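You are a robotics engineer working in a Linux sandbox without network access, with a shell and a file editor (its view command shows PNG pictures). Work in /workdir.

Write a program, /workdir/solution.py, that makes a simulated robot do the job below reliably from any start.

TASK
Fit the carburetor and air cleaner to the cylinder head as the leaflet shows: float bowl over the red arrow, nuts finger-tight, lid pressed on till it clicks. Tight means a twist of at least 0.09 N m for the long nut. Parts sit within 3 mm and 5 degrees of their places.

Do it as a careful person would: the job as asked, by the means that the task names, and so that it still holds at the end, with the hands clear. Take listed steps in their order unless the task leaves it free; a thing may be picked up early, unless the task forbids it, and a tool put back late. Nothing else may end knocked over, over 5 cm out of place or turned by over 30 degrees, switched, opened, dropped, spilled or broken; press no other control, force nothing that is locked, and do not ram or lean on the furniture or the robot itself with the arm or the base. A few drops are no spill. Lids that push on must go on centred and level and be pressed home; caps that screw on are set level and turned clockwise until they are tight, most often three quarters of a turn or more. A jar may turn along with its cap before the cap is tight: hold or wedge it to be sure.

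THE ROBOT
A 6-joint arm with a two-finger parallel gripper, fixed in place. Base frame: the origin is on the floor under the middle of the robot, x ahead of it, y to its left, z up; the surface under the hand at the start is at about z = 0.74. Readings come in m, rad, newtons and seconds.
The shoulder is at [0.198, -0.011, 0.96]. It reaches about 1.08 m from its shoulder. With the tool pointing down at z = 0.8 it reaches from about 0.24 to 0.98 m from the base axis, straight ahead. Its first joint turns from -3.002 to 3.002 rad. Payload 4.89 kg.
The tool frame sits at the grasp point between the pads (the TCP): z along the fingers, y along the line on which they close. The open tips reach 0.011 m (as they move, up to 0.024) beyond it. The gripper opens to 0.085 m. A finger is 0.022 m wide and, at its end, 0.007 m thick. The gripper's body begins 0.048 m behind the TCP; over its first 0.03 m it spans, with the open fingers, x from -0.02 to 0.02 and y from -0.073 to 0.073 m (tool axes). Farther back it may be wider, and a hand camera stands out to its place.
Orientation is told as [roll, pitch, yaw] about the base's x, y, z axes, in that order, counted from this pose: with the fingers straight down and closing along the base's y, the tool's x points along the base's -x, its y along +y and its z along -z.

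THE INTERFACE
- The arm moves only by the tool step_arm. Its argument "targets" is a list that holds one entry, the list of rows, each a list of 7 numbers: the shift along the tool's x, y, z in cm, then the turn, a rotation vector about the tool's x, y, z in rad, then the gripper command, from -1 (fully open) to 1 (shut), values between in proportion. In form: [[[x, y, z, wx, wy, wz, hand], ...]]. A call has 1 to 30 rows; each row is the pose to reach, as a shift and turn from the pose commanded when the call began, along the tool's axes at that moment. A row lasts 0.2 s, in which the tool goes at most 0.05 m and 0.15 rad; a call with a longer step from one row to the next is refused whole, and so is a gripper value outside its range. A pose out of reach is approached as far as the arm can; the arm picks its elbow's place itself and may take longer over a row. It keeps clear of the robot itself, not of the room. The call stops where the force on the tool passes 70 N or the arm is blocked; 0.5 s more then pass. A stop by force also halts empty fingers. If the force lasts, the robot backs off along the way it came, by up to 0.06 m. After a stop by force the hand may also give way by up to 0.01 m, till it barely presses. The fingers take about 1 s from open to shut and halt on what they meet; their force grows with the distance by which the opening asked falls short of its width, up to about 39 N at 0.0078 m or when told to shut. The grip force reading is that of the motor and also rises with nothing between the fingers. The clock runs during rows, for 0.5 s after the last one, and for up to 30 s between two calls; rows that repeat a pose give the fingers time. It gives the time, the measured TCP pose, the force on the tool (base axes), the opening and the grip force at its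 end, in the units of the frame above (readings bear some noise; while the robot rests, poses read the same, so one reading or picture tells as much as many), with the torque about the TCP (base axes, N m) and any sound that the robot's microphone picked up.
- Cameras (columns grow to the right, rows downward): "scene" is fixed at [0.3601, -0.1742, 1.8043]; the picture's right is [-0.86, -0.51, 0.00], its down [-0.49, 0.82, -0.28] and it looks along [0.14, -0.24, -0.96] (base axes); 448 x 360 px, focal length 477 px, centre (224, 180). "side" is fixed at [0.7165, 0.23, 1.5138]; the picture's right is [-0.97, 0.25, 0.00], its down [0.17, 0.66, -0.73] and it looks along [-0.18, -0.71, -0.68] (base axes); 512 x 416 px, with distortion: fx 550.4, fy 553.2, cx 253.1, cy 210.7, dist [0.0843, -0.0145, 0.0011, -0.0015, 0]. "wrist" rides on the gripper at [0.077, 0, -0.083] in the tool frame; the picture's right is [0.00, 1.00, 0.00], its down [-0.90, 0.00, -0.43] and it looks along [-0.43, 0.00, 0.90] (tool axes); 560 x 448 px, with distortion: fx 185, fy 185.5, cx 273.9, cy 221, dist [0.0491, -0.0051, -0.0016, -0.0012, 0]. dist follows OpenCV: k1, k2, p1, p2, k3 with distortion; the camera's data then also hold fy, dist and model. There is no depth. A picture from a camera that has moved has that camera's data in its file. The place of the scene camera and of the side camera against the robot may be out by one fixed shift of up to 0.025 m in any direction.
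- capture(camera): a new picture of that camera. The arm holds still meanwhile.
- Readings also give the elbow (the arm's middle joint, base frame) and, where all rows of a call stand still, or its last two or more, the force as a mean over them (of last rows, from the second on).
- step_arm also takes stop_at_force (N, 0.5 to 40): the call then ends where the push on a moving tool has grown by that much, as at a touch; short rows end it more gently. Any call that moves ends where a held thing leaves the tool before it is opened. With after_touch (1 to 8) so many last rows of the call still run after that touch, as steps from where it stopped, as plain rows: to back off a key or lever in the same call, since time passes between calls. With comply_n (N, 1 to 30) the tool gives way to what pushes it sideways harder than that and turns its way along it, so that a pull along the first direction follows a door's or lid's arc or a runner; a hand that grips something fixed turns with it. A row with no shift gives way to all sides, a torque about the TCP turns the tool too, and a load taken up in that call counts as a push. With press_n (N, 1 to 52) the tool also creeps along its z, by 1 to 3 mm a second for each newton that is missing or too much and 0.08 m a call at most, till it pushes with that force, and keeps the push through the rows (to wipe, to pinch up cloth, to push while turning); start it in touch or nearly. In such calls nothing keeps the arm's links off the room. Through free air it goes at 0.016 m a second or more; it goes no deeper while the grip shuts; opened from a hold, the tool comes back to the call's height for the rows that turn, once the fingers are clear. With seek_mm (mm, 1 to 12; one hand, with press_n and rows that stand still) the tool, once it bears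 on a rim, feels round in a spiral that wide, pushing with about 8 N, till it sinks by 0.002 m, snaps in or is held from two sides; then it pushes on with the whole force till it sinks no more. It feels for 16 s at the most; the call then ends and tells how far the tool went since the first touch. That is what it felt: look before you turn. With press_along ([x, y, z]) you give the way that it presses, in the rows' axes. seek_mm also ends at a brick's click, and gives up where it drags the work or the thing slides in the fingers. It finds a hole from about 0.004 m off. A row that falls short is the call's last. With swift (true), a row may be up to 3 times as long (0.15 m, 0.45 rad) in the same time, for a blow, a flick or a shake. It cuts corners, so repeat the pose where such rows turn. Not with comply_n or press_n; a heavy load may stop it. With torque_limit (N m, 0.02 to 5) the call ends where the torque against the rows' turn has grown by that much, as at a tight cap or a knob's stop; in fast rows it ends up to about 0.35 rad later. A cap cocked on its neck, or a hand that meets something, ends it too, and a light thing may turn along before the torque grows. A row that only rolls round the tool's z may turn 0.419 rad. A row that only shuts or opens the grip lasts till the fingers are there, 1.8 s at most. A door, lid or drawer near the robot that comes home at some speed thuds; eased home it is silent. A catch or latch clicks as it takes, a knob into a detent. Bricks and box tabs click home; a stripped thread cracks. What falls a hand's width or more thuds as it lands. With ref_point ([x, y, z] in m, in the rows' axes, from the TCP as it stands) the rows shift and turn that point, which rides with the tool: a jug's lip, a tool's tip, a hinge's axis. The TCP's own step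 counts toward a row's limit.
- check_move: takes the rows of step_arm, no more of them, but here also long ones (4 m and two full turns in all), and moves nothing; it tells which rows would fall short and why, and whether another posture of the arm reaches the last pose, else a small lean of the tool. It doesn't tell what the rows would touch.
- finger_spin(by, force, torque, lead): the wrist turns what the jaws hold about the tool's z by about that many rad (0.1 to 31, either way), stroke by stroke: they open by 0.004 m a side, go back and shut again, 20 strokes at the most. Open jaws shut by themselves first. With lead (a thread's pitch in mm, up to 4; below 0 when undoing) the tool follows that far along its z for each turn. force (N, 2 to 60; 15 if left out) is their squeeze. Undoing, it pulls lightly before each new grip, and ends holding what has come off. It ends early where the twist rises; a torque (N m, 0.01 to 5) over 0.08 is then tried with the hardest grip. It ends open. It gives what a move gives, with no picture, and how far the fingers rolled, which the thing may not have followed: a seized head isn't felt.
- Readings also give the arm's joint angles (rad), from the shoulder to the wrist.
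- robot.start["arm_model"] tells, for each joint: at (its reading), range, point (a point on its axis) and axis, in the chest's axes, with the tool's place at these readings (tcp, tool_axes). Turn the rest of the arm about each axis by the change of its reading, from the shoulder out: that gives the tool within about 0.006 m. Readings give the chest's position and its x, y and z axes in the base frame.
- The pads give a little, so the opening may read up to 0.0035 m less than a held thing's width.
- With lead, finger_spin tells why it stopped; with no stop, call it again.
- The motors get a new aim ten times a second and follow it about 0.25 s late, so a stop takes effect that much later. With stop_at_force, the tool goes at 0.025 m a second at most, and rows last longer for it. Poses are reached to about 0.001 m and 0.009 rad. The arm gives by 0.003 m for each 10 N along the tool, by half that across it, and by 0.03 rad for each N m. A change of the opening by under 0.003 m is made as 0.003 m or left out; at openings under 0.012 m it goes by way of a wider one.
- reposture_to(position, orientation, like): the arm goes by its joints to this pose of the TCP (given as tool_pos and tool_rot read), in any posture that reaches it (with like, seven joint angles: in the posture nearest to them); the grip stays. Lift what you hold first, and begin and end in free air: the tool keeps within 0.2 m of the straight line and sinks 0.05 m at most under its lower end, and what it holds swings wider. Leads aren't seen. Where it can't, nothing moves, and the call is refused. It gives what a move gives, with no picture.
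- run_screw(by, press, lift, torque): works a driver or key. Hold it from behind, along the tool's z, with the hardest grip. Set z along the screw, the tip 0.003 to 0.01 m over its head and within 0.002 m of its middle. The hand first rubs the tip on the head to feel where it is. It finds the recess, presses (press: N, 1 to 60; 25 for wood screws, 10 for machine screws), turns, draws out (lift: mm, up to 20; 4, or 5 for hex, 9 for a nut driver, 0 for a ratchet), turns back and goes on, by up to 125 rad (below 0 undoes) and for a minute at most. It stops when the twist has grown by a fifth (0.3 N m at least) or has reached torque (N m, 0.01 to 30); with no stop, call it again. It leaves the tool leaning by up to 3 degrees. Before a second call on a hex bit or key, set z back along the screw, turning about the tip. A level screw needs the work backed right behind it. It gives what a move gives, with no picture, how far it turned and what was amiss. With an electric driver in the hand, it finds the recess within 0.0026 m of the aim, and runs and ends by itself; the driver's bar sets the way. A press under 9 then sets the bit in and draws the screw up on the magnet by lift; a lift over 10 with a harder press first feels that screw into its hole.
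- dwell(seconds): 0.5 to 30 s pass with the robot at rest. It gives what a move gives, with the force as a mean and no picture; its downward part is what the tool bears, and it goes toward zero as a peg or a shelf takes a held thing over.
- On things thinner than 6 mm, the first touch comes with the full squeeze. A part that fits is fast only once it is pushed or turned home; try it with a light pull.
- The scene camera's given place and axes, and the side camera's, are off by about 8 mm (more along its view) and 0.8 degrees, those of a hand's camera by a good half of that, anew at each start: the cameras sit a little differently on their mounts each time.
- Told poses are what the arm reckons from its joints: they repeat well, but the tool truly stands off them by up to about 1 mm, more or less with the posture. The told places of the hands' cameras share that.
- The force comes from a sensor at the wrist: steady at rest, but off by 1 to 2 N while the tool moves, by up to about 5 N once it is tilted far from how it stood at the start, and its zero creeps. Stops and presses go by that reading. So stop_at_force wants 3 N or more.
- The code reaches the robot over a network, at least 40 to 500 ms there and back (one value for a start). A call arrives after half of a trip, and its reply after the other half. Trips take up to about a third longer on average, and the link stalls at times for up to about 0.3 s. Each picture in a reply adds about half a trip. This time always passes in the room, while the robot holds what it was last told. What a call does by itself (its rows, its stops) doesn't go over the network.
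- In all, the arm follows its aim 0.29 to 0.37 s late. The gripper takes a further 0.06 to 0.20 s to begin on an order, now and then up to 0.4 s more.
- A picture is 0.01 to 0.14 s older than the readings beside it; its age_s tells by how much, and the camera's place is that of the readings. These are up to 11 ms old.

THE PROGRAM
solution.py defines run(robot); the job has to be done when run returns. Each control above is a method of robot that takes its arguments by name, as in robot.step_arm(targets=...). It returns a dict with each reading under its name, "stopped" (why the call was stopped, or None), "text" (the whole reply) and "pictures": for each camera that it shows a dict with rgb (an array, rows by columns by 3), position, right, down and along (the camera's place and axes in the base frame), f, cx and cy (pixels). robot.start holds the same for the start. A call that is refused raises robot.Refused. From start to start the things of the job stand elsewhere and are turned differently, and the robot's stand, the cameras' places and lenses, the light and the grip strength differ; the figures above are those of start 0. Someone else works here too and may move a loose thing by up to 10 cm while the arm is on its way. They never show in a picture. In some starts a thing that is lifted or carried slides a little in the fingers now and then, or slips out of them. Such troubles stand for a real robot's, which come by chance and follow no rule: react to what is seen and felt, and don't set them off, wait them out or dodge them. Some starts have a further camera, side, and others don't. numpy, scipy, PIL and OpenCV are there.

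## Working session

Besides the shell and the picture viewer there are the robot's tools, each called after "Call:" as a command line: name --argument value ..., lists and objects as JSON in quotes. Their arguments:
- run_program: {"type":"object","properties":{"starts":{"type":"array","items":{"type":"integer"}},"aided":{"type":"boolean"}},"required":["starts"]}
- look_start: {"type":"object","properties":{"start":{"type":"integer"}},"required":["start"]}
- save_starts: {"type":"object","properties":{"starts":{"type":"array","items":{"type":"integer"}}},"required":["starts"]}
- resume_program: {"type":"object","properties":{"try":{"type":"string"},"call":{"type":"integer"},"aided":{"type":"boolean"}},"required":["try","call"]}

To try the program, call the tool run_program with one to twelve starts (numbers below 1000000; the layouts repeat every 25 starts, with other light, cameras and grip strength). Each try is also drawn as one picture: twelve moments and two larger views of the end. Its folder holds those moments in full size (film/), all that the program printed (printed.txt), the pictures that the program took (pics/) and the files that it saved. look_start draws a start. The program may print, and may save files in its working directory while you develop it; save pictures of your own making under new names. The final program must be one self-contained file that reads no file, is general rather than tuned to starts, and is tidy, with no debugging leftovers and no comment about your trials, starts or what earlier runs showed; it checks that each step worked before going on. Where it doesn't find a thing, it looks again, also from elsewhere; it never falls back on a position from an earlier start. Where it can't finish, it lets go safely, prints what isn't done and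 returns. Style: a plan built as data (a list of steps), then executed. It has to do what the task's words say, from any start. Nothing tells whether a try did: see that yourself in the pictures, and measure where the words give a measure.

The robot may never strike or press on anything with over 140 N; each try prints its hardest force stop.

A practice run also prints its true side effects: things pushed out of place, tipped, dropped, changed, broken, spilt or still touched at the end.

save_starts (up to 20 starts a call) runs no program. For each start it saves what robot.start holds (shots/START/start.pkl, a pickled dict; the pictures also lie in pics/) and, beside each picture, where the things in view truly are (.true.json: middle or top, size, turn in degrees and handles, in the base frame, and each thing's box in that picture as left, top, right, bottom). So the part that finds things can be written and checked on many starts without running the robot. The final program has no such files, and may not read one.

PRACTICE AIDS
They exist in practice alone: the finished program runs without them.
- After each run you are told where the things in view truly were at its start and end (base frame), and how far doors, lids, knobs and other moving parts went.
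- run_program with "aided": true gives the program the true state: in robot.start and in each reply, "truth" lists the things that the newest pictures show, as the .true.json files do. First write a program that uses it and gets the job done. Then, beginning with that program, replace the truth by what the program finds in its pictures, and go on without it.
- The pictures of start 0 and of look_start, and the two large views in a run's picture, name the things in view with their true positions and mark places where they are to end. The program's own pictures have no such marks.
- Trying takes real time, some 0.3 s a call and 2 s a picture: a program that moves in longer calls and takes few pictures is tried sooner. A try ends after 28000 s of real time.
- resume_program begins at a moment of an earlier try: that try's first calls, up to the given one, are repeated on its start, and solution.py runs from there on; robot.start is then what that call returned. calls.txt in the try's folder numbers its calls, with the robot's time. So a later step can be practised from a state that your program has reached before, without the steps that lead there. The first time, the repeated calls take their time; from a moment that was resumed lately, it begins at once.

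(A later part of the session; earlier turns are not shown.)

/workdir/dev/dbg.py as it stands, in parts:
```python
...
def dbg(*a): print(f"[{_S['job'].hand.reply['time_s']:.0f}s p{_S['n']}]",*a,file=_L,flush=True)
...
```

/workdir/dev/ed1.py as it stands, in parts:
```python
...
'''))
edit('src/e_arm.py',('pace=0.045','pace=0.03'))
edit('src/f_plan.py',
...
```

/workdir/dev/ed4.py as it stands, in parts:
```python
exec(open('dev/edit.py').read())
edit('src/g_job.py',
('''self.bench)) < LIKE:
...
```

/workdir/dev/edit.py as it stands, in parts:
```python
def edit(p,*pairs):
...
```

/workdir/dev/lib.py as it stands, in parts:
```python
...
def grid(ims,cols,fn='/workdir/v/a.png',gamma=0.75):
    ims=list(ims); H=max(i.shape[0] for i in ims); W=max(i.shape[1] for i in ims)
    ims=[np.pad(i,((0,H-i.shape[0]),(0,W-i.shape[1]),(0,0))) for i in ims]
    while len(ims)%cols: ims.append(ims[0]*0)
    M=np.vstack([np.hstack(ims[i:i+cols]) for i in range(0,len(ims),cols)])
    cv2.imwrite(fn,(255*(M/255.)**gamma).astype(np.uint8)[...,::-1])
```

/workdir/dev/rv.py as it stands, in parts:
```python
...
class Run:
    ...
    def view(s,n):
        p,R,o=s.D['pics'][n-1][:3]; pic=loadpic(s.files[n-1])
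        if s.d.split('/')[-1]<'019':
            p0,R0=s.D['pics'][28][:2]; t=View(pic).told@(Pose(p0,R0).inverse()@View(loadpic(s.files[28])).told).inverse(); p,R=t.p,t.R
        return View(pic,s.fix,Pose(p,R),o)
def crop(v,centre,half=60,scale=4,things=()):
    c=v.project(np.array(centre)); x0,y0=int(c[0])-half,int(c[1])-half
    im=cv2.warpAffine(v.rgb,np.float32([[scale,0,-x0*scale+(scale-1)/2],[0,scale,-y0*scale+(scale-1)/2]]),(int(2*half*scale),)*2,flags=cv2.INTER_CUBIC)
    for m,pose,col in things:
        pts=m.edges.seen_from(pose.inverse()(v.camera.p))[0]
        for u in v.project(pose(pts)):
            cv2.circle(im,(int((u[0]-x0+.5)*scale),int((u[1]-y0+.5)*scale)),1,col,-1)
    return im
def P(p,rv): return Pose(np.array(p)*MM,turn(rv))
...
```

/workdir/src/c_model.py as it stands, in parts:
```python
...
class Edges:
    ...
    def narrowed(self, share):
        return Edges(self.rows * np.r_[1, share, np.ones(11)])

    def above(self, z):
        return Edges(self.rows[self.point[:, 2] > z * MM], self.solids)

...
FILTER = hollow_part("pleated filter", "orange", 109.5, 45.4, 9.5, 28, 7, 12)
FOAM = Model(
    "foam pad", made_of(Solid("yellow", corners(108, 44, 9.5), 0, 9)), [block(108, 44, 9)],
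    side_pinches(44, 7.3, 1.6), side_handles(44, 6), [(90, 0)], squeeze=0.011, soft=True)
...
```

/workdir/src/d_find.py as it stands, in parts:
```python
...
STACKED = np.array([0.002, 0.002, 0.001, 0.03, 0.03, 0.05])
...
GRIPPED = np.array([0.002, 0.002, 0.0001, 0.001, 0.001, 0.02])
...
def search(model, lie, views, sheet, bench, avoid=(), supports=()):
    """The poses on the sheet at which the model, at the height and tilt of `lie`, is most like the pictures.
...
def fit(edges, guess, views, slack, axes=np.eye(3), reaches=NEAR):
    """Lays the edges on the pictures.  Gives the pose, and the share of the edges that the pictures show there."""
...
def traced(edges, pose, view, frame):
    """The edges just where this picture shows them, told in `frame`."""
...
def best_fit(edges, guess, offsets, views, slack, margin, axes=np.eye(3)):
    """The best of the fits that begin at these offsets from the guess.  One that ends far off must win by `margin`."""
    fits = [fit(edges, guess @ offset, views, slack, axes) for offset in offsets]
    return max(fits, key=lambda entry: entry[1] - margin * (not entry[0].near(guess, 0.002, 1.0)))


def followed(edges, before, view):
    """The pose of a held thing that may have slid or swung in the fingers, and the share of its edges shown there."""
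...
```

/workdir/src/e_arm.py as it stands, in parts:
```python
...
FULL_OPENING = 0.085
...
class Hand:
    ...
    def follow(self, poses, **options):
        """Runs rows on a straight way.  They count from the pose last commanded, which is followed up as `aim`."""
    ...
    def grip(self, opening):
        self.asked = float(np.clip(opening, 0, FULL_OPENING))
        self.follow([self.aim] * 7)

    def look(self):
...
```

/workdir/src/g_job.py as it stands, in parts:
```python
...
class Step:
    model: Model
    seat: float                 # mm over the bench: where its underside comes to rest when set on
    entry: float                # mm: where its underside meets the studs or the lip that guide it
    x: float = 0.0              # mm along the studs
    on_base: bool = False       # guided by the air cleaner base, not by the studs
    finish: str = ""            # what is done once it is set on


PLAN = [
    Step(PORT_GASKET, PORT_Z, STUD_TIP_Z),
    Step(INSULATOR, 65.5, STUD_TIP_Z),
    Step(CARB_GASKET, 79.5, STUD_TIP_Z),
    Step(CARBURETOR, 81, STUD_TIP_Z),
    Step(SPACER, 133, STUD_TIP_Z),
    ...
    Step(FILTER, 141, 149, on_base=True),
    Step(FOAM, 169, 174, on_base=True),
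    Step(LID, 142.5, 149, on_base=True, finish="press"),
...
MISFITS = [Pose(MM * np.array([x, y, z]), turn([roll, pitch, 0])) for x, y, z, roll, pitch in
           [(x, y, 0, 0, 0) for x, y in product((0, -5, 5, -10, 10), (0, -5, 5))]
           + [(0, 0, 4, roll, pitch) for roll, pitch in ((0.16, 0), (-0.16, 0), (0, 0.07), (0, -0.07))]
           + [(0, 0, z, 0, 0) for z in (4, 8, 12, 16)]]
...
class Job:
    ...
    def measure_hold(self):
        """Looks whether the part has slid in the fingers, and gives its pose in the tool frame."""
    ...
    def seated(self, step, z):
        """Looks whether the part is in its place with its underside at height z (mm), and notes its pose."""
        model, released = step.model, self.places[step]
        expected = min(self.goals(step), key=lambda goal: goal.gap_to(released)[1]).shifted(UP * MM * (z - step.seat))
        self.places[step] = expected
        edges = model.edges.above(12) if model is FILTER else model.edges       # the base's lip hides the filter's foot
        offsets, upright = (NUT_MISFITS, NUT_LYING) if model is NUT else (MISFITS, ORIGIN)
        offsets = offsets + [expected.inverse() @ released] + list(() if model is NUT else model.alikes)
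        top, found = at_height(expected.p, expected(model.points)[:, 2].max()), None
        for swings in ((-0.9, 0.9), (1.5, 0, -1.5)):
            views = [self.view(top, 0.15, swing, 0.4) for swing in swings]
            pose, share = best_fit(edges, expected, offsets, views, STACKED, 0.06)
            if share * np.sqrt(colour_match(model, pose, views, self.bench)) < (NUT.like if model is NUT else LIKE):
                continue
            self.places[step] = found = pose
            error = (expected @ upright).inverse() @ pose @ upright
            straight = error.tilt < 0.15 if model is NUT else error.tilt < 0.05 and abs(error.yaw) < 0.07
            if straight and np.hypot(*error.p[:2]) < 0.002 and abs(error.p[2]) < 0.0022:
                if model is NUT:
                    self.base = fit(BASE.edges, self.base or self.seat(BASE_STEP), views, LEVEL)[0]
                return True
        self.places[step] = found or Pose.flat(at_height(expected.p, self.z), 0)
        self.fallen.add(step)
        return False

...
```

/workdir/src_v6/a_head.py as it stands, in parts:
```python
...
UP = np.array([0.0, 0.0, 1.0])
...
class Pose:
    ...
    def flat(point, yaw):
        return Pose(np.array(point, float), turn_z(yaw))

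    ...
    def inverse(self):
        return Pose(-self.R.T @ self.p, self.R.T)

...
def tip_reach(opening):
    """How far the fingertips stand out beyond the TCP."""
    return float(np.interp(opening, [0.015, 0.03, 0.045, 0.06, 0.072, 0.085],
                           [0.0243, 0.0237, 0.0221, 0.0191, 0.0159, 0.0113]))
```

```bash
cd /workdir && grep "p14[0-8]\]" runs/056_start314/dbg.txt | cut -c1-170; grep -B8 -A12 "hold (-1.9 8.4)" runs/056_start312/dbg.txt | cut -c1-170|head -30; cat > /tmp/v.py <<'EOF'
exec(open('/workdir/dev/rv.py').read())
r=Run('/workdir/runs/056_start314'); ims=[]
for n in (142,143,144,146):
    v=r.view(n); h=r.D['holds'].get(n); t=[t for t in r.D['pics'][n-1][3] if t['name']=='foam pad'][0]; print(n,t)
    ims.append(crop(v,t['centre'],110,2,[(FOAM,v.tool@Pose(*h[1:]),(0,255,0))] if h else []))
for n in (147,148):
    v=r.view(n); t=[t for t in r.D['pics'][n-1][3] if t['name']=='foam pad'][0]; print(n,t)
    ims.append(crop(v,t['centre'],110,2,[(FOAM,r.head@P((1.2,-.4,168.8),(0.012,-.01,.003)),(0,255,0))]))
grid(ims,3)
EOF
python3 /tmp/v.py
```

```text
[1631s p140] spot foam pad 1  (797.6 64.2 738.7) [0 -0 156] 0.99 w11.9 /3.1 1s TRUE (799 65 744) y156 t0
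[1631s p140]   choose (True, 0.03, 0.044, 'lean', 0.0)
[1638s p141]    there (797.4 64.3 738.8) rv(0.000 0.001 2.721) 0.88 
[1644s p141]     creep free (-0.3 0.1 0.2) 0.1 0.1 0.1
[1644s p142]    there (797.5 64.4 738.8) rv(0.000 0.001 2.721) 0.90 
[1647s p142]     reply: stopped in row 7: the held thing left the to   (797.2 64.2 763.1) [1.0, 0.6, 5.6] 0.0384
[1647s p142]    grip 0.033 -> 0.0384 14.5 [1.0, 0.6, 5.6]
[1649s p144]    hold (-2.1 6.8) -0.010 share 0.37 0.73 n=125 TRUE (0.9 -1.6 11.9) tilt 0
[1658s p145]    hold (-1.9 7.0) -0.015 share 0.60 0.60 n=125 TRUE (0.9 0.9 12.7) tilt 0
[1667s p145]     creep free (0.7 0.4 169.3) 0.1 0.4 0.1 0.4 0.2
[1669s p145]     creep free (0.8 -0.8 169.6) -0.3
[1669s p146]    hold (-1.9 6.9) -0.016 share 0.71 0.71 n=125 TRUE (0.6 0.7 11.7) tilt 1
[1672s p146]    grip 0.055 -> 0.0552 0.1 [2.5, 0.0, 0.7]
[1672s p146]   let go (1.3 -0.8 169.4) rv(0.001 -0.002 0.006) base (0.7 -0.2 137.2)
[1683s p148]   SEATED foam pad (1.2 -0.4 168.8) rv(0.012 -0.010 0.003) 0.73 TRUE (714 297 913) y-90 t0
[1120s p97]     creep free (0.2 -0.2 0.2) 0.4 0.5 0.8
[1120s p98]    there (399.4 -546.3 740.3) rv(-0.000 0.000 2.363) 0.88 
[1123s p98]     reply: stopped in row 7: the held thing left the to   (399.0 -546.4 763.7) [0.1, -0.1, 1.0] 0.0365
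[1123s p98]    grip 0.033 -> 0.0365 16.0 [0.1, -0.1, 1.0]
[1126s p100]    hold (-1.3 7.3) -0.005 share 0.29 0.79 n=134 TRUE (2.2 -0.5 10.8) tilt 0
[1135s p101]    hold (-1.6 7.9) -0.011 share 0.65 0.70 n=134 TRUE (1.1 -1.4 11.3) tilt 0
[1144s p101]     creep free (0.3 -0.2 169.6) 0.1 0.4 0.7 0.0 0.0 0.1
[1146s p101]     creep free (0.2 -0.0 168.6) 0.1
[1146s p102]    hold (-1.9 8.4) -0.015 share 0.70 0.71 n=134 TRUE (1.4 -1.2 11.9) tilt 0
[1149s p102]    grip 0.055 -> 0.0548 0.0 [0.1, -0.3, 0.1]
[1149s p102]   let go (0.1 0.0 167.7) rv(0.003 0.003 0.002) base (0.3 -0.2 136.8)
[1161s p104]   SEATED foam pad (-0.2 0.4 168.7) rv(0.018 -0.022 -0.006) 0.70 TRUE (645 -295 913) y-135 t0
[1168s p105] spot air cleaner lid 1  (501.5 -426.9 739.6) [-0 -0 75] 0.80 w11.4 /2.6 1s TRUE (501 -426 761) y75 t0
[1168s p105]   choose (True, 0.05, 0.06, 'lean', 0.0)
[1176s p106]    there (501.1 -426.9 739.5) rv(-0.001 -0.002 1.306) 0.69 
[1182s p106]     creep free (-0.5 -0.0 -0.4) 0.4 -0.3 -0.4
[1182s p107]    there (501.0 -426.9 739.5) rv(-0.001 -0.002 1.307) 0.61 
[1185s p107]    grip 0.056 -> 0.06 19.4 [0.6, 0.2, -0.6]
[1187s p109]    hold (-0.0 0.0) -0.000 share 0.84 0.84 n=115 TRUE (2.1 -0.1 21.8) tilt 0
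[1198s p110]    hold (-0.4 1.1) 0.002 share 0.58 0.58 n=115 TRUE (0.2 -0.4 23.4) tilt 0
[1211s p110]     creep TOUCH (0.2 -0.8 144.8) 0.2 0.0 0.0 0.3 0.3 2.4
142 {'name': 'foam pad', 'centre': [0.799, 0.065, 0.744], 'size': [0.108, 0.044, 0.009], 'yaw': 156.0, 'tilt': 0, 'foot_top_z': [0.74, 0.749]}
143 {'name': 'foam pad', 'centre': [0.799, 0.064, 0.745], 'size': [0.108, 0.044, 0.009], 'yaw': 156.0, 'tilt': 0, 'foot_top_z': [0.74, 0.749]}
144 {'name': 'foam pad', 'centre': [0.799, 0.065, 0.789], 'size': [0.108, 0.044, 0.009], 'yaw': 156.0, 'tilt': 0, 'foot_top_z': [0.784, 0.794]}
146 {'name': 'foam pad', 'centre': [0.714, 0.297, 0.919], 'size': [0.108, 0.044, 0.009], 'yaw': -90.0, 'tilt': 1, 'foot_top_z': [0.914, 0.925]}
147 {'name': 'foam pad', 'centre': [0.714, 0.297, 0.913], 'size': [0.108, 0.044, 0.009], 'yaw': -90.0, 'tilt': 0, 'foot_top_z': [0.909, 0.918]}
148 {'name': 'foam pad', 'centre': [0.714, 0.297, 0.913], 'size': [0.108, 0.044, 0.009], 'yaw': -90.0, 'tilt': 0, 'foot_top_z': [0.909, 0.918]}
```

View /workdir/v/a.png

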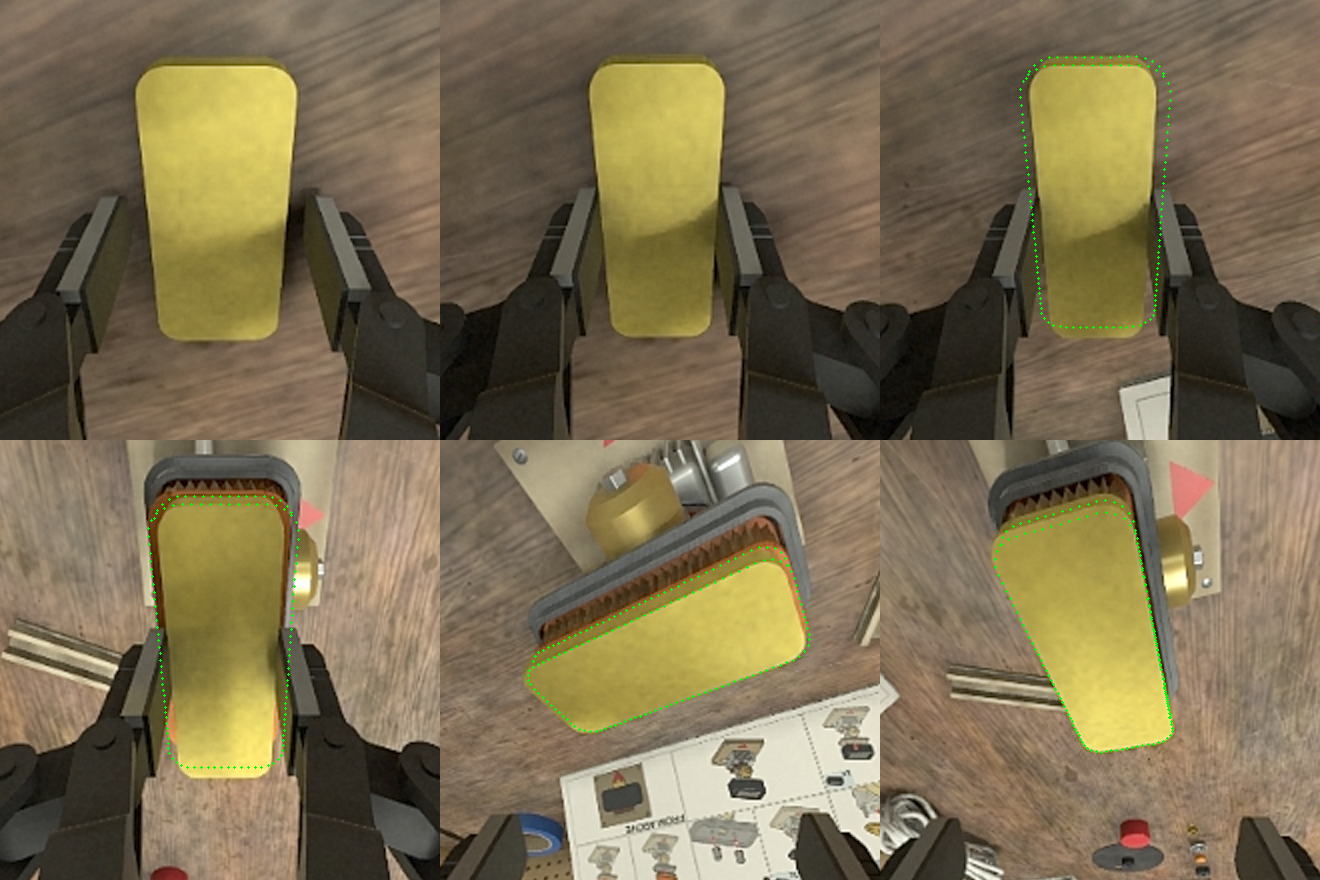

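```bash
cd /workdir && cat > dev/t37.py <<'EOF'
exec(open('/workdir/dev/rv.py').read())
import re
from multiprocessing import Pool
def one(d):
    txt=open(d+'/dbg.txt').read()
    if 'SEATED air cleaner lid' not in txt: return
    r=Run(d); ns=[n for n,h in r.D['holds'].items() if h[0]=='foam pad']
    last=[n for n in ns if n-1 not in ns][-1]; ns=[n for n in ns if n>=last]
    L=txt.splitlines()
    th=[l for l in L if f'p{last-2}]' in l and ' there ' in l][-1]; m=re.findall(r'\((.*?)\)',th); place=P(np.array(m[0].split(),float),np.array(m[1].split(),float))
    v0=r.view(last-1); o0=v0.opening; pads=Pose.flat(UP*(tip_reach(o0)-.004),0)
    edges=FOAM.edges.narrowed(o0/.044); g=fit(edges,place,[v0],GRIPPED)[0]; held=v0.tool.inverse()@g
    out=traced(edges,g,v0,v0.tool@pads); part=pads.inverse()@held
    s=f'{d[-9:]} o{o0*1000:.1f}'
    for mode in (0,1):
        p=pads
        for n in ns:
            v=r.view(n); e=out.narrowed(v.opening/o0) if mode else out
            q,sh=followed(e,v.tool@p,v); p=v.tool.inverse()@q
        t=[t for t in r.D['pics'][n-1][3] if t['name']=='foam pad'][0]
        err=(v.tool.R.T@(np.array(t['centre'])-(q@part)(UP*.0045)))*1000
        s+=f" {v.opening*1000:.1f} | slide {((p.p-pads.p)*1000)[[0,2]].round(1)} sh {sh:.2f} err {err[[0,2]].round(1)}"
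    return s
with Pool(2) as p: print('\n'.join(filter(None,p.map(one,sorted(glob.glob('/workdir/runs/05[1-9]*')),1))))
EOF
export OMP_NUM_THREADS=1 OPENBLAS_NUM_THREADS=1; python3 dev/t37.py | sed 's/  */ /g'
```

```text
1_start13 o34.0 34.0 | slide [0.7 2.3] sh 0.82 err [-0.9 0.4] 34.0 | slide [0.7 2.3] sh 0.82 err [-0.9 0.4]
1_start14 o33.6 33.6 | slide [-0.1 0.3] sh 0.68 err [0.1 0.6] 33.6 | slide [-0.1 0.3] sh 0.68 err [0.1 0.6]
1_start15 o35.3 35.7 | slide [-0.1 0.3] sh 0.71 err [0.7 0.8] 35.7 | slide [-0.2 0.5] sh 0.72 err [0.8 0.5]
1_start16 o34.4 34.4 | slide [ 0. -0.4] sh 0.91 err [-0.6 1.7] 34.4 | slide [ 0. -0.4] sh 0.91 err [-0.6 1.7]
1_start17 o33.9 33.9 | slide [-0.1 0.2] sh 0.78 err [-0.3 -0.5] 33.9 | slide [-0.1 0.2] sh 0.78 err [-0.3 -0.5]
1_start18 o32.8 32.8 | slide [ 0. -0.] sh 0.91 err [-0.2 -0.1] 32.8 | slide [ 0. -0.] sh 0.91 err [-0.2 -0.1]
2_start19 o34.3 34.3 | slide [-0. -0.2] sh 0.85 err [-1.7 0.6] 34.3 | slide [-0. -0.2] sh 0.85 err [-1.7 0.6]
2_start20 o34.8 34.8 | slide [-0.1 0.4] sh 0.79 err [-1.3 -0.1] 34.8 | slide [-0.1 0.4] sh 0.79 err [-1.3 -0.1]
2_start21 o34.7 34.4 | slide [-0.1 0.2] sh 0.80 err [-0.5 -0.8] 34.4 | slide [ 0. -0.2] sh 0.78 err [-0.7 -0.4]
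53_start0 o34.7 34.7 | slide [-0.1 0.2] sh 0.80 err [-1.1 0.5] 34.7 | slide [-0.1 0.2] sh 0.80 err [-1.1 0.5]
53_start1 o34.8 34.8 | slide [ 0.1 -0.3] sh 0.87 err [-0.7 0.7] 34.8 | slide [ 0.1 -0.3] sh 0.87 err [-0.7 0.7]
53_start2 o34.4 34.4 | slide [0. 0.2] sh 0.87 err [ 0.7 -0.3] 34.4 | slide [0. 0.2] sh 0.87 err [ 0.7 -0.3]
3_start22 o34.4 34.4 | slide [0.9 2.2] sh 0.91 err [-1.6 0.8] 34.4 | slide [0.9 2.2] sh 0.91 err [-1.6 0.8]
3_start23 o34.8 34.8 | slide [-0.1 0.2] sh 0.82 err [ 1.1 -0.4] 34.8 | slide [-0.1 0.2] sh 0.82 err [ 1.1 -0.4]
54_start4 o34.7 34.7 | slide [-0.1 -0. ] sh 0.76 err [0.7 0.4] 34.7 | slide [-0.1 -0. ] sh 0.76 err [0.7 0.4]
_start206 o34.9 34.9 | slide [0.1 3.2] sh 0.90 err [0.4 0.5] 34.9 | slide [0.1 3.2] sh 0.90 err [0.4 0.5]
_start208 o37.9 34.1 | slide [-0.3 7.7] sh 0.68 err [ 0.5 -1.3] 34.1 | slide [6. 0.2] sh 0.70 err [-5.9 6.3]
_start210 o34.8 34.8 | slide [0. 0.3] sh 0.75 err [-1.1 -1.4] 34.8 | slide [0. 0.3] sh 0.75 err [-1.1 -1.4]
_start211 o34.0 34.0 | slide [-0.1 0.4] sh 0.88 err [-0.1 -0.3] 34.0 | slide [-0.1 0.4] sh 0.88 err [-0.1 -0.3]
_start216 o39.5 34.4 | slide [-0.3 1.8] sh 0.75 err [-0.4 -1.9] 34.4 | slide [ 7. -0.1] sh 0.47 err [-7.8 0.1]
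_start217 o34.8 34.8 | slide [-0.1 0.3] sh 0.88 err [-1.2 -0.1] 34.8 | slide [-0.1 0.3] sh 0.88 err [-1.2 -0.1]
_start221 o34.8 34.8 | slide [-0.1 0.2] sh 0.80 err [-0.7 0.2] 34.8 | slide [-0.1 0.2] sh 0.80 err [-0.7 0.2]
5_start24 o34.4 34.4 | slide [-0. 0.1] sh 0.84 err [-0.8 0.6] 34.4 | slide [-0. 0.1] sh 0.84 err [-0.8 0.6]
55_start3 o35.1 34.8 | slide [ 0. -0.] sh 0.85 err [0.5 0.4] 34.8 | slide [ 0.2 -0.4] sh 0.85 err [0.3 0.8]
55_start5 o35.2 34.8 | slide [-0.1 0.4] sh 0.86 err [0.7 0.1] 34.8 | slide [ 0. -0.1] sh 0.85 err [0.6 0.6]
_start213 o34.8 34.8 | slide [-0.1 0.4] sh 0.74 err [-0.1 -0. ] 34.8 | slide [-0.1 0.4] sh 0.74 err [-0.1 -0. ]
_start219 o32.3 32.3 | slide [-0. 0.1] sh 0.83 err [0.3 0.4] 32.3 | slide [-0. 0.1] sh 0.83 err [0.3 0.4]
_start300 o34.4 34.4 | slide [-0. -0.] sh 0.85 err [0.4 1.1] 34.4 | slide [-0. -0.] sh 0.85 err [0.4 1.1]
_start301 o35.1 35.1 | slide [-0.1 0.1] sh 0.86 err [1.4 1. ] 35.1 | slide [-0.1 0.1] sh 0.86 err [1.4 1. ]
_start302 o34.8 34.3 | slide [0. 0.2] sh 0.83 err [0. 0.8] 34.3 | slide [ 0.1 -0.5] sh 0.82 err [-0.1 1.4]
_start304 o35.3 35.3 | slide [ 0.1 -0.1] sh 0.86 err [0.7 1.7] 35.3 | slide [ 0.2 -0.4] sh 0.86 err [0.5 2.1]
_start307 o34.4 34.4 | slide [-0.1 -0.1] sh 0.91 err [-0.3 -0.3] 34.4 | slide [-0.1 -0.1] sh 0.91 err [-0.3 -0.3]
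_start309 o35.3 35.3 | slide [0.3 0.2] sh 0.86 err [0.8 0. ] 35.3 | slide [0.3 0.2] sh 0.86 err [0.8 0. ]
_start312 o36.5 32.5 | slide [-2.5 9.2] sh 0.65 err [ 2.1 -8.9] 32.5 | slide [ 0.8 -1.2] sh 0.79 err [-1.2 1.5]
_start314 o38.4 34.4 | slide [-2. 6.3] sh 0.69 err [ 0.8 -7.2] 34.4 | slide [ 1. -1.9] sh 0.76 err [-2.2 1. ]
_start315 o33.6 33.6 | slide [-0. -0.] sh 0.90 err [0.4 0.2] 33.6 | slide [-0. -0.] sh 0.90 err [0.4 0.2]
```

```bash
cd /workdir && grep -B7 -A8 "fingers missed" runs/056_start213/dbg.txt | cut -c1-150; grep -h -A1 "left the to" runs/05[1-6]*/dbg.txt | grep " grip " | cut -c1-100; n=$(grep -n "left the tool" runs/056_start314/calls.txt | tail -1 | cut -d: -f1); sed -n "$((n-2)),$((n+3))p" runs/056_start314/calls.txt | cut -c1-260
```

```text
[1681s p142] spot foam pad 1  (393.6 -297.4 740.4) [-0 0 37] 0.74 w9.0 /2.1 0s TRUE (394 -296 744) y-142 t0
[1681s p142]   choose (True, 0.24, 0.044, 'lean', 0.0)
[1690s p143]    there (393.1 -296.6 740.4) rv(-0.000 -0.000 0.655) 0.88 
[1697s p143]     creep free (0.3 -0.0 -0.4) 0.1 0.4 -0.2
[1697s p144]    there (393.1 -296.3 740.5) rv(-0.000 -0.000 0.657) 0.86 
[1701s p144]    grip 0.033 -> 0.04 0.1 [0.4, 0.0, 0.2]
[1703s p144]    grip 0.058 -> 0.0577 0.1 [0.5, 0.0, 0.6]
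[1703s p144] !! TROUBLE take the fingers missed it
[1703s p144]   recover foam pad  (393.3 -296.3 763.9)
[1713s p145] spot foam pad 1  (393.1 -297.0 740.4) [-0 0 38] 0.74 w9.0 /2.3 0s TRUE (394 -296 744) y-142 t0
[1713s p145]   choose (True, 0.24, 0.044, 'lean', 0.0)
[1722s p146]    there (393.3 -296.9 740.5) rv(-0.000 0.000 0.664) 0.83 
[1729s p146]     creep free (-0.0 -0.4 -0.2) -0.4 -0.3 -0.4
[1729s p147]    there (393.5 -296.6 740.4) rv(-0.001 0.001 0.664) 0.92 
[1732s p147]    grip 0.033 -> 0.0348 4.8 [0.6, -0.6, 2.0]
[1735s p149]    hold (-0.1 1.2) -0.004 share 0.81 0.81 n=122 TRUE (0.1 -0.2 4.0) tilt 0
[1195s p100]    grip 0.033 -> 0.0376 11.5 [0.3, -0.5, 1.7]
[1712s p133]    grip 0.033 -> 0.0379 15.2 [-0.1, -0.6, 0.3]
[1245s p99]    grip 0.033 -> 0.0395 13.0 [0.0, 0.3, -0.3]
[1123s p98]    grip 0.033 -> 0.0365 16.0 [0.1, -0.1, 1.0]
[1647s p142]    grip 0.033 -> 0.0384 14.5 [1.0, 0.6, 5.6]sed: invalid option -- '2'
Usage: sed [OPTION]... {script-only-if-no-other-script} [input-file]...

  -n, --quiet, --silent
                 suppress automatic printing of pattern space
      --debug
                 annotate program execution
  -e script, --expression=script
                 add the script to the commands to be executed
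  -f script-file, --file=script-file
                 add the contents of script-file to the commands to be executed
  --follow-symlinks
                 follow symlinks when processing in place
  -i[SUFFIX], --in-place[=SUFFIX]
                 edit files in place (makes backup if SUFFIX supplied)
  -l N, --line-length=N
                 specify the desired line-wrap length for the 'l' command
  --posix
                 disable all GNU extensions.
  -E, -r, --regexp-extended
                 use extended regular expressions in the script
                 (for portability use POSIX -E).
  -s, --separate
                 consider files as separate rather than as a single,
                 continuous long stream.
      --sandbox
                 operate in sandbox mode (disable e/r/w commands).
  -u, --unbuffered
                 load minimal amounts of data from the input files and flush
                 the output buffers more often
  -z, --null-data
                 separate lines by NUL characters
      --help     display this help and exit
      --version  output version information and exit

If no -e, --expression, -f, or --file option is given, then the first
non-option argument is taken as the sed script to interpret.  All
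remaining arguments are names of input files; if no input files are
specified, then the standard input is read.

GNU sed home page: <https://www.gnu.org/software/sed/>.
General help using GNU software: <https://www.gnu.org/gethelp/>.
```

```bash
cd /workdir && cat > /tmp/e.py <<'EOF'
exec(open('/workdir/dev/edit.py').read())
edit('src/e_arm.py',
('''        self.asked = float(np.clip(opening, 0, FULL_OPENING))
        self.follow([self.aim] * 7)
''','''        """Opens or shuts the fingers, and waits till they are at rest; on a soft thing that takes long."""
        self.asked = float(np.clip(opening, 0, FULL_OPENING))
        for rows in (7, 4, 4, 4):
            before = self.opening
            self.follow([self.aim] * rows)
            if min(abs(self.opening - before), abs(self.opening - self.asked)) < 0.0006:
                break
'''))
edit('src/g_job.py',('Step(FOAM, 169, 174, on_base=True),','Step(FOAM, 169, 174),'),
('# guided by the air cleaner base, not by the studs','# guided by the lip of the air cleaner base'))
EOF
python3 /tmp/e.py; grep -n "on_base" src/*.py; dev/log.sh 056_start302 056_start315 056_start309 056_start304 | cut -c1-140 | grep -v "reply: stopped in row . *: touch"
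```

```text
src/g_job.py:9:    on_base: bool = False       # guided by the lip of the air cleaner base
src/g_job.py:22:    Step(FILTER, 141, 149, on_base=True),
src/g_job.py:24:    Step(LID, 142.5, 149, on_base=True, finish="press"),
src/g_job.py:298:        frame = Pose.flat(at_height(self.base.p, self.head.p[2]), self.base.yaw) if step.on_base else self.head
src/g_job.py:545:            held = self.measure_hold() if step.on_base else self.hold.pose      # a long part tips on the lip unfelt
== 056_start302
[85s p12] SURVEY [ 1.025  0.684 -4.519  0.732  0.582  6.974] 0.7402 (616.0 150.3 740.3) rv(0.002 -0.000 -1.573) 0.75 13 missing []
[117s p18]    hold (-0.1 0.3) 0.022 share 0.80 0.81 n=198 TRUE (0.1 0.4 0.7) tilt 1
[177s p22] spot insulator block 2  (730.3 515.7 738.7) [0 -0 89] 0.45 w12.3 /10.9 2s TRUE (717 516 747) y90 t0
[386s p43]     reply: stopped in row 5: the held thing left the to   (-51.2 76.1 152.1) [0.3, -0.3, -0.6] 0.0504
[386s p43] !! TROUBLE move it slipped in the fingers
[386s p43]   recover carburetor held (691.6 200.8 947.8)
[415s p46] spot carburetor 3 FALLEN (821.2 281.3 763.0) [-91 -43 167] 0.45 w22.3 /21.5 164s TRUE (821 254 773) y166 t90
[469s p49] spot carburetor 4 FALLEN (822.1 281.1 761.7) [-90 -41 166] 0.40 w26.4 /25.0 151s TRUE (821 254 773) y166 t90
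[469s p49]   choose (False, 2.78, 0.0424, 'lean', 0.36) RESCUE (6.4 -38.3 29.7) slope 0.33
[522s p52]   free place (807.5 320.1 745.4) rv(0.194 -0.290 2.870)
[565s p55] spot carburetor 3 FALLEN (811.0 322.1 739.8) [-0 -0 158] 0.57 w25.4 /24.4 129s TRUE (813 334 766) y157 t0
[623s p58] spot carburetor 4 FALLEN (811.2 322.0 739.4) [-0 0 157] 0.56 w34.3 /33.3 118s TRUE (813 334 766) y157 t0
[689s p63]    hold (0.0 0.8) -0.034 share 0.65 0.65 n=538 TRUE (3.2 -13.0 26.6) tilt 2
[839s p77]     reply: stopped in row 5: the held thing left the to   (163.4 -119.7 44.9) [0.4, -0.2, -1.3] 0.0488
[839s p77] !! TROUBLE move it slipped in the fingers
[839s p77]   recover air cleaner base held (495.8 -13.2 811.3)
[864s p80] spot air cleaner base 3 FALLEN (495.4 -12.6 739.6) [-0 1 93] 0.66 w24.0 /20.7 22s TRUE (495 -13 746) y93 t0
[916s p83] spot air cleaner base 4 FALLEN (495.6 -12.5 739.4) [1 -0 -87] 0.63 w32.8 /25.3 32s TRUE (495 -13 746) y93 t0
[977s p87]     reply: stopped in row 15: the held thing left the t thud  (76.4 -120.5 149.2) [-0.2, -1.2, -0.3] 0.048
[977s p87] !! TROUBLE move it slipped in the fingers
[977s p87]   recover air cleaner base held (495.0 74.0 915.5)
[1004s p90] spot air cleaner base 3 FALLEN (511.7 -61.9 752.9) [-169 -0 -169] 0.67 w17.8 /16.8 23s TRUE (511 -62 746) y-169 t180
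[1057s p93] spot air cleaner base 4 FALLEN (511.5 -62.0 753.7) [179 1 -168] 0.56 w21.3 /20.8 30s TRUE (511 -62 746) y-169 t180
[1057s p93]   choose (False, 3.9, 0.06, 'lean', 1.12) RESCUE (-48.1 0.0 -3.6) slope 0.02
[1112s p96]   free place (530.4 -69.9 785.6) rv(1.182 0.119 -2.708)
[1156s p99] spot air cleaner base 3 FALLEN (540.6 -69.0 739.8) [-1 0 14] 0.69 w25.2 /18.6 20s TRUE (540 -69 746) y-166 t0
[1206s p102] spot air cleaner base 4 FALLEN (540.5 -68.9 739.3) [0 -0 14] 0.64 w32.9 /23.3 32s TRUE (540 -69 746) y-166 t0
[1383s p117]    hold (-0.0 -0.0) -0.000 share 0.53 0.61 n=87 TRUE (0.6 0.2 6.5) tilt 0
[1689s p129]     creep TOUCH (21.7 -0.0 147.1) 0.0 -0.1 0.0 -0.1 0.0 -0.2
[1950s p139]     creep TOUCH (-0.4 -0.3 140.6) 0.7
[1950s p140]    hold (0.1 0.8) -0.018 share 0.80 0.82 n=137 TRUE (-0.1 0.9 14.3) tilt 0
[1999s p147]    hold (0.1 1.1) -0.004 share 0.94 0.94 n=125 TRUE (0.2 -0.1 3.4) tilt 0
[2008s p148]    hold (-0.0 1.2) -0.004 share 0.85 0.85 n=125 TRUE (-0.1 0.7 4.3) tilt 0
[2022s p149]    hold (0.0 1.1) -0.006 share 0.82 0.82 n=125 TRUE (-0.1 0.7 3.7) tilt 0
[2074s p156]     reply: stopped in row 6: the held thing left the to thud  (254.1 67.4 240.4) [0.1, -1.1, -1.4] 0.0561
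[2074s p156] !! TROUBLE move it slipped in the fingers
[2074s p156]   recover air cleaner lid held (682.0 -104.4 1020.4)
[2101s p159] spot air cleaner lid 3 FALLEN (662.2 28.8 781.4) [-180 1 12] 0.50 w15.8 /12.6 21s TRUE (661 28 761) y-168 t180
[2147s p162] spot air cleaner lid 4 FALLEN (661.6 28.1 782.3) [180 -0 12] 0.56 w24.3 /17.7 31s TRUE (661 28 761) y-168 t180
[2147s p162]   choose (False, 4.02, 0.06, 'lean', 0.98) RESCUE (-43.9 0.0 17.5) slope 0.0
[2207s p165]   free place (656.8 -41.2 787.5) rv(-0.316 0.826 0.685)
[2227s p165]     creep TOUCH (191.1 41.0 47.1) -0.2 -0.2 0.9
[2254s p168] spot air cleaner lid 3 FALLEN (650.1 -46.9 739.8) [0 -0 -138] 0.64 w16.0 /12.8 20s TRUE (650 -47 761) y-138 t0
[2304s p171] spot air cleaner lid 4 FALLEN (650.1 -46.9 739.2) [0 0 -138] 0.64 w22.5 /18.3 29s TRUE (650 -47 761) y-138 t0
[2411s p179]     reply: stopped in row 20: touch as was asked; the c   (615.5 150.0 948.7) [-0.7, -0.8, -0.5] 0.0304
[2414s p179]     reply:  snap  (615.8 150.9 946.6) [-3.7, 0.4, 20.7] 0.0284
[2416s p179]     reply: stopped in row 4: the held thing left the to   (615.4 150.2 969.5) [-0.8, -0.8, -1.1] 0.0304
== 056_start315
[87s p12] SURVEY [-0.111  3.831 -3.162  2.759  4.734 -6.566] 0.7402 (541.1 -470.9 739.5) rv(0.003 0.001 -2.356) 0.80 13 missing []
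[139s p18]     creep TOUCH (-0.6 0.1 135.3) 0.5 0.9
[219s p28]    hold (-0.4 0.2) 0.044 share 0.71 0.79 n=299 TRUE (-0.2 11.1 7.4) tilt 4
[569s p63] !! TROUBLE travel there is no clear way for the arm
[569s p63] !! TROUBLE travel there is no clear way for the arm
[643s p71]     creep TOUCH (-21.3 0.4 146.9) -0.3 -0.2 -0.7 -0.1 0.0 0.7
[646s p71]     creep TOUCH (-21.2 0.5 147.0) -3.2
[673s p76]   NOT SEATED long nut (-21.6 0.2 165.0) rv(3.016 -0.820 -0.003) 0.79 
[673s p76]   choose (False, 2.28, 0.014, 'lean', 0.84) RESCUE (13.3 -0.0 11.9) slope -0.0
[722s p79]   free place (593.5 -346.5 752.1) rv(0.000 0.000 -0.410)
[754s p79]     creep TOUCH (-128.8 -43.1 20.0) 0.2 -0.6 0.3
[855s p87]     creep TOUCH (-21.0 0.2 150.6) 0.4 0.5 0.7 0.1 0.4
[1155s p100]     creep TOUCH (22.0 0.6 152.7) -0.1 0.0 -0.3 0.2
[1167s p101]     creep TOUCH (21.7 1.2 152.8) -0.3 -0.4 0.0 -0.2
[1179s p102]     creep TOUCH (22.1 0.5 152.5) 0.1 0.2 -0.1 0.6
[1192s p103]     creep TOUCH (20.5 -0.5 153.6) -0.1 0.6 0.1 0.4
[1206s p104]     creep TOUCH (22.0 0.9 148.8) 0.2 0.3 0.4 0.4 -2.1
[1208s p104]     creep TOUCH (21.4 0.8 148.7) 0.3
[1461s p114]     creep TOUCH (-0.2 0.2 141.4) 0.2 0.4
[1509s p122]    hold (0.0 1.2) 0.000 share 0.88 0.88 n=109 TRUE (1.3 -0.6 4.2) tilt 0
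[1517s p122]     reply: stopped in row 11: the held thing left the t   (171.3 47.1 204.3) [0.1, -0.1, 0.5] 0.0323
[1517s p122] !! TROUBLE move it slipped in the fingers
[1517s p122]   recover foam pad held (443.9 -623.4 969.9)
[1546s p125] spot foam pad 3 FALLEN (453.0 -647.7 739.5) [-2 0 48] 0.90 w19.2 /4.1 11s TRUE (453 -646 744) y48 t0
[1584s p128] spot foam pad 4 FALLEN (452.7 -647.6 739.1) [-0 0 -132] 0.88 w26.4 /12.8 13s TRUE (453 -646 744) y48 t0
[1619s p132]    hold (0.1 1.1) -0.002 share 0.93 0.93 n=118 TRUE (-0.9 -0.5 4.6) tilt 0
[1627s p133]    hold (0.0 1.2) -0.002 share 0.87 0.87 n=118 TRUE (-0.6 -1.1 4.7) tilt 0
[1639s p133]     creep TOUCH (0.0 0.9 169.3) 2.8
[1639s p134]    hold (-0.0 1.2) -0.003 share 0.91 0.91 n=118 TRUE (-0.4 -0.8 4.3) tilt 0
[1736s p145]     reply:  snap  (541.2 -471.6 947.0) [-1.7, 5.1, 36.6] 0.0285
[1738s p145]     reply: stopped in row 4: the held thing left the to   (541.2 -471.6 967.5) [-0.1, -0.1, 0.7] 0.0301
== 056_start309
[82s p12] SURVEY [ 1.194  0.922 -6.497  2.217  1.409  7.051] 0.7398 (648.1 -293.5 739.9) rv(0.002 -0.003 -2.357) 0.69 13 missing []
[648s p70]     creep TOUCH (-21.5 -0.3 148.8) -0.1 0.0 -0.4 0.5 -2.9 -0.1
[650s p70]     creep TOUCH (-21.5 -0.4 148.7) 2.2
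[918s p75] !! TROUBLE travel there is no clear way for the arm
[939s p77]   choose (True, 1.58, 0.0138, 'lean', 0.39)
[1230s p92]    hold (-0.5 0.9) -0.015 share 0.67 0.70 n=136 TRUE (2.1 -0.0 14.4) tilt 0
[1241s p92]     creep TOUCH (0.6 1.0 148.7) -0.1 -0.2 0.2 2.3
[1243s p93]    hold (-0.5 1.3) -0.020 share 0.68 0.68 n=136 TRUE (2.3 -0.0 15.5) tilt 1
[1256s p93]     creep TOUCH (-0.3 0.4 145.1) -0.3 -0.5 -1.0 -0.7 0.9 2.8
[1259s p94]    hold (-0.7 1.5) -0.006 share 0.67 0.67 n=136 TRUE (2.0 -0.7 15.6) tilt 2
[1272s p94]     creep TOUCH (2.1 0.6 145.8) 0.1 -0.2 -0.3 -0.2 0.1 -0.9
[1275s p95]    hold (-0.7 1.7) -0.000 share 0.69 0.69 n=136 TRUE (2.1 0.0 15.6) tilt 2
[1288s p95]     creep TOUCH (-0.5 0.4 145.3) 0.4 0.2 -0.1 0.1 0.2 3.1
[1290s p96]    hold (-0.5 1.8) 0.002 share 0.68 0.68 n=136 TRUE (1.9 0.3 15.6) tilt 2
[1302s p96]     creep TOUCH (0.6 1.6 148.0) 0.5 -0.2 0.0 1.6 3.9
[1305s p97]    hold (-0.8 1.7) 0.001 share 0.70 0.72 n=136 TRUE (2.0 0.2 15.8) tilt 1
[1318s p97]     creep TOUCH (0.7 -0.7 145.1) 0.0 -0.4 0.2 0.4 1.3 3.3
[1320s p98]    hold (-0.8 1.6) 0.011 share 0.69 0.69 n=136 TRUE (2.2 0.1 15.4) tilt 2
[1332s p98]     creep TOUCH (1.8 1.2 147.7) 0.4 0.3 0.5 1.0 4.4
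[1335s p99]    hold (-0.8 1.6) 0.006 share 0.68 0.72 n=136 TRUE (2.4 -0.2 16.2) tilt 1
[1348s p99]     creep TOUCH (-0.9 -0.4 145.0) 0.1 -0.1 -0.1 -0.4 0.1 3.3
[1350s p100]    hold (-0.7 1.7) 0.014 share 0.71 0.71 n=136 TRUE (3.0 -0.2 16.0) tilt 2
[1363s p100]     creep TOUCH (1.4 -0.2 145.3) 0.1 0.5 0.5 0.9 0.6 2.7
[1366s p101]    hold (-0.6 1.6) 0.016 share 0.71 0.72 n=136 TRUE (2.1 0.5 15.6) tilt 2
[1379s p101]     creep TOUCH (-0.9 0.8 144.6) 0.1 0.2 -0.1 0.4 2.0 2.3
[1382s p102]    hold (-0.6 1.3) 0.019 share 0.69 0.70 n=136 TRUE (1.9 -0.4 15.4) tilt 1
[1394s p102]     creep TOUCH (2.3 0.5 146.3) 0.0 -0.4 0.3 -0.1 0.6
[1397s p103]    hold (-0.7 1.3) 0.021 share 0.70 0.71 n=136 TRUE (2.6 0.4 15.7) tilt 1
[1413s p104]    hold (-0.3 1.2) 0.020 share 0.77 0.77 n=136 TRUE (1.8 -0.6 15.9) tilt 1
[1460s p111]    hold (0.2 1.1) -0.007 share 0.89 0.89 n=125 TRUE (-0.1 0.3 4.9) tilt 0
[1473s p112]    hold (0.0 1.2) -0.006 share 0.86 0.86 n=125 TRUE (1.1 0.2 4.9) tilt 0
[1487s p113]    hold (0.3 1.2) -0.008 share 0.87 0.88 n=125 TRUE (0.8 0.4 4.6) tilt 0
[1560s p121]     creep TOUCH (-0.3 0.3 144.9) -0.2 -0.5 -0.8 -0.1 0.8 2.4
[1578s p122]     creep TOUCH (-0.2 0.3 144.8) -0.3 0.2 0.2 0.1 0.5 2.8
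[1597s p123]     creep TOUCH (0.3 0.5 145.7) -0.1 0.5 -0.1 -0.2 1.8 3.2
[1650s p127]     reply:  snap  (647.6 -294.1 947.2) [-1.0, 1.3, 19.8] 0.0308
== 056_start304
[77s p12] SURVEY [-2.25   2.677 -2.805 -2.413 -1.34  -1.824] 0.7409 (666.9 150.2 740.3) rv(0.004 -0.001 -1.569) 0.83 13 missing []
[196s p27]    hold (-0.2 0.4) 0.023 share 0.69 0.70 n=298 TRUE (0.4 11.3 6.6) tilt 2
[321s p39] spot carburetor 2  (836.2 480.9 741.0) [-0 -0 62] 0.23 w8.4 /4.2 3s TRUE (898 435 766) y54 t0
[342s p42] spot carburetor 3 FALLEN (887.9 441.1 740.6) [-0 -0 54] 0.60 w25.9 /24.9 134s TRUE (898 435 766) y54 t0
[392s p45] spot carburetor 4 FALLEN (887.9 440.9 740.6) [-0 -0 54] 0.56 w33.7 /32.7 134s TRUE (898 435 766) y54 t0
[506s p53]   choose (False, 3.06, 0.0318, 'lean', 0.13)
[533s p56]   free place (570.9 306.3 755.4) rv(-0.000 0.000 -1.902)
[552s p56]     creep TOUCH (-156.0 -95.8 15.3) 0.8 0.4 2.6
[1056s p92]     creep TOUCH (21.2 -0.1 147.9) 0.2 0.2 0.1 0.0 0.2 2.8
[1292s p102]    hold (0.2 6.1) -0.009 share 0.37 0.86 n=137 TRUE (0.7 1.2 13.6) tilt 0
[1306s p103]    hold (0.2 6.2) -0.015 share 0.83 0.83 n=137 TRUE (0.3 1.0 13.3) tilt 0
[1349s p110]    hold (0.0 1.0) -0.002 share 0.93 0.94 n=120 TRUE (-1.5 0.9 2.8) tilt 0
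[1358s p111]    hold (0.0 1.0) -0.003 share 0.90 0.90 n=120 TRUE (-0.3 1.3 3.2) tilt 0
[1368s p112]    hold (0.1 0.9) -0.005 share 0.85 0.85 n=120 TRUE (-0.8 2.1 2.8) tilt 0
[1470s p123]     reply:  snap  (666.9 150.1 947.2) [-5.1, 0.5, 22.0] 0.0308
```

```bash
cd /workdir && cat > dev/t38.py <<'EOF'
exec(open('/workdir/dev/rv.py').read())
import re
from multiprocessing import Pool
def one(d):
    txt=open(d+'/dbg.txt').read()
    if 'SEATED air cleaner lid' not in txt: return
    r=Run(d); last={}
    for p in r.D['pics']:
        for t in p[3]:
            if t['name']!='long nut': last[t['name']]=t
        n=[t for t in p[3] if t['name']=='long nut' and t['centre'][2]>.885]
        if len(n)==2: nuts=n
    axis=np.mean([last[k]['centre'] for k in ('port gasket','carburetor gasket','spacer plate','air cleaner base')]+[t['centre'] for t in nuts],0)
    m=[l for l in txt.splitlines() if '  SEATED foam' in l][-1]; n=int(re.search(r'p(\d+)\]',m)[1])
    t=[t for t in r.D['pics'][n-1][3] if t['name']=='foam pad'][0]
    T=((np.array(t['centre'])-axis)@r.head.R*1000)[:2]
    V=[r.view(n-1),r.view(n)]; exp=r.head@Pose.flat(UP*.169,0); out=[*T]
    for e in (FOAM.edges,FOAM.edges.above(5)):
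        p,s=best_fit(e,exp,MISFITS,V,STACKED,.06); q=r.head.inverse()@p
        out+=[*(q.p*1000-[0,0,169]),s,q.tilt]
    return d[-9:],out
with Pool(2) as p: R=list(filter(None,p.map(one,sorted(glob.glob('/workdir/runs/05[0-9]*')),1)))
A=np.array([x[1] for x in R])
for d,o in R:
    if np.hypot(o[0],o[1])>1.5 or abs(o[9])>1.2: print(d,np.round(o,2))
for k in (2,7): print((A[:,k:k+2]-A[:,:2]).mean(0),(A[:,k:k+2]-A[:,:2]).std(0),'z',A[:,k+2].mean(),A[:,k+2].std(),np.abs(A[:,k+2]).max(),'share',A[:,k+3].min(),'tilt',A[:,k+4].max())
EOF
export OMP_NUM_THREADS=1 OPENBLAS_NUM_THREADS=1; python3 dev/t38.py | sed 's/  */ /g'
```

```text
0_start12 [ 1.67 0.01 1.17 0.37 -0.17 0.81 0. 1.3 0.15 0.17 0.88 0. ]
53_start2 [ 1.62 0.89 0.12 0.62 -0.21 0.62 0.03 0.3 0.45 -0.11 0.75 0.03]
_start206 [-1.36 1.07 -1.18 0.15 0.52 0.81 0.01 -1.22 0.24 0.33 0.88 0.01]
_start210 [2.21 1.15 1.71 1.18 0.72 0.83 0.01 1.77 0.97 0.94 0.86 0. ]
_start211 [-0.54 1.68 -0.53 1.03 1.55 0.69 0.01 -0.4 1.23 0.74 0.81 0. ]
55_start3 [-1.88 -0.28 -1.29 -0.25 0.11 0.74 0.01 -1.34 -0.25 -0.02 0.85 0. ]
_start213 [ 2.19 -0.2 1.61 -0.11 0.64 0.74 0.01 1.63 -0.19 0.7 0.9 0.01]
_start309 [1.63 0.38 1.13 0.16 0.57 0.71 0. 1.16 0.21 0.63 0.78 0. ]
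_start312 [ 2.23 -0.53 -0.24 0.44 -0.31 0.69 0.03 2.32 -0.05 0.38 0.94 0. ]
_start314 [ 2.87 -1.07 0.45 -0.41 -0.26 0.73 0.02 1.28 -0.48 -0.26 0.78 0.01]
[-0.3078 -0.0959] [0.6444 0.4322] z 0.18312785472949572 0.531901389360918 1.553411056166624 share 0.5640758275985718 tilt 0.03229779037432482
[-0.204 -0.1141] [0.4678 0.3965] z 0.1257623804674232 0.46048014790607794 1.1536804774136442 share 0.7441731095314026 tilt 0.03248423430692775
```

```bash
cd /workdir && cat > /tmp/e.py <<'EOF'
exec(open('/workdir/dev/edit.py').read())
edit('src/g_job.py',('Step(FOAM, 169, 174),','Step(FOAM, 169, 177, foot=5),'),
('Step(FILTER, 141, 149, on_base=True),','Step(FILTER, 141, 149, on_base=True, foot=12),'),
('''    finish: str = ""  ''','''    foot: float = -5.0          # mm: in its place, its edges up to this height are hidden, or blend with others
    finish: str = ""  '''),
('''        edges = model.edges.above(12) if model is FILTER else model.edges       # the base's lip hides the filter's foot
''',''),
('best_fit(edges, expected, offsets','best_fit(model.edges.above(step.foot), expected, offsets'),
('''            held = self.measure_hold() if step.on_base else self.hold.pose      # a long part tips on the lip unfelt
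''','''            unfelt = step.on_base or step.model.soft        # such a part may tip or slide without a push that is felt
            held = self.measure_hold() if unfelt else self.hold.pose
'''))
EOF
python3 /tmp/e.py; python3 - <<'EOF'
exec(open('/workdir/dev/lib.py').read())
print([(s.model.name,len(s.model.edges.rows),len(s.model.edges.above(s.foot).rows)) for s in PLAN])
EOF
dev/build.sh
```

```text
[('port gasket', 224, 224), ('insulator block', 608, 608), ('carburetor gasket', 224, 224), ('carburetor', 1454, 1454), ('spacer plate', 224, 224), ('air cleaner base', 444, 444), ('long nut', 236, 236), ('long nut', 236, 236), ('pleated filter', 472, 192), ('foam pad', 216, 108), ('air cleaner lid', 544, 544)]
2054 solution.py
```

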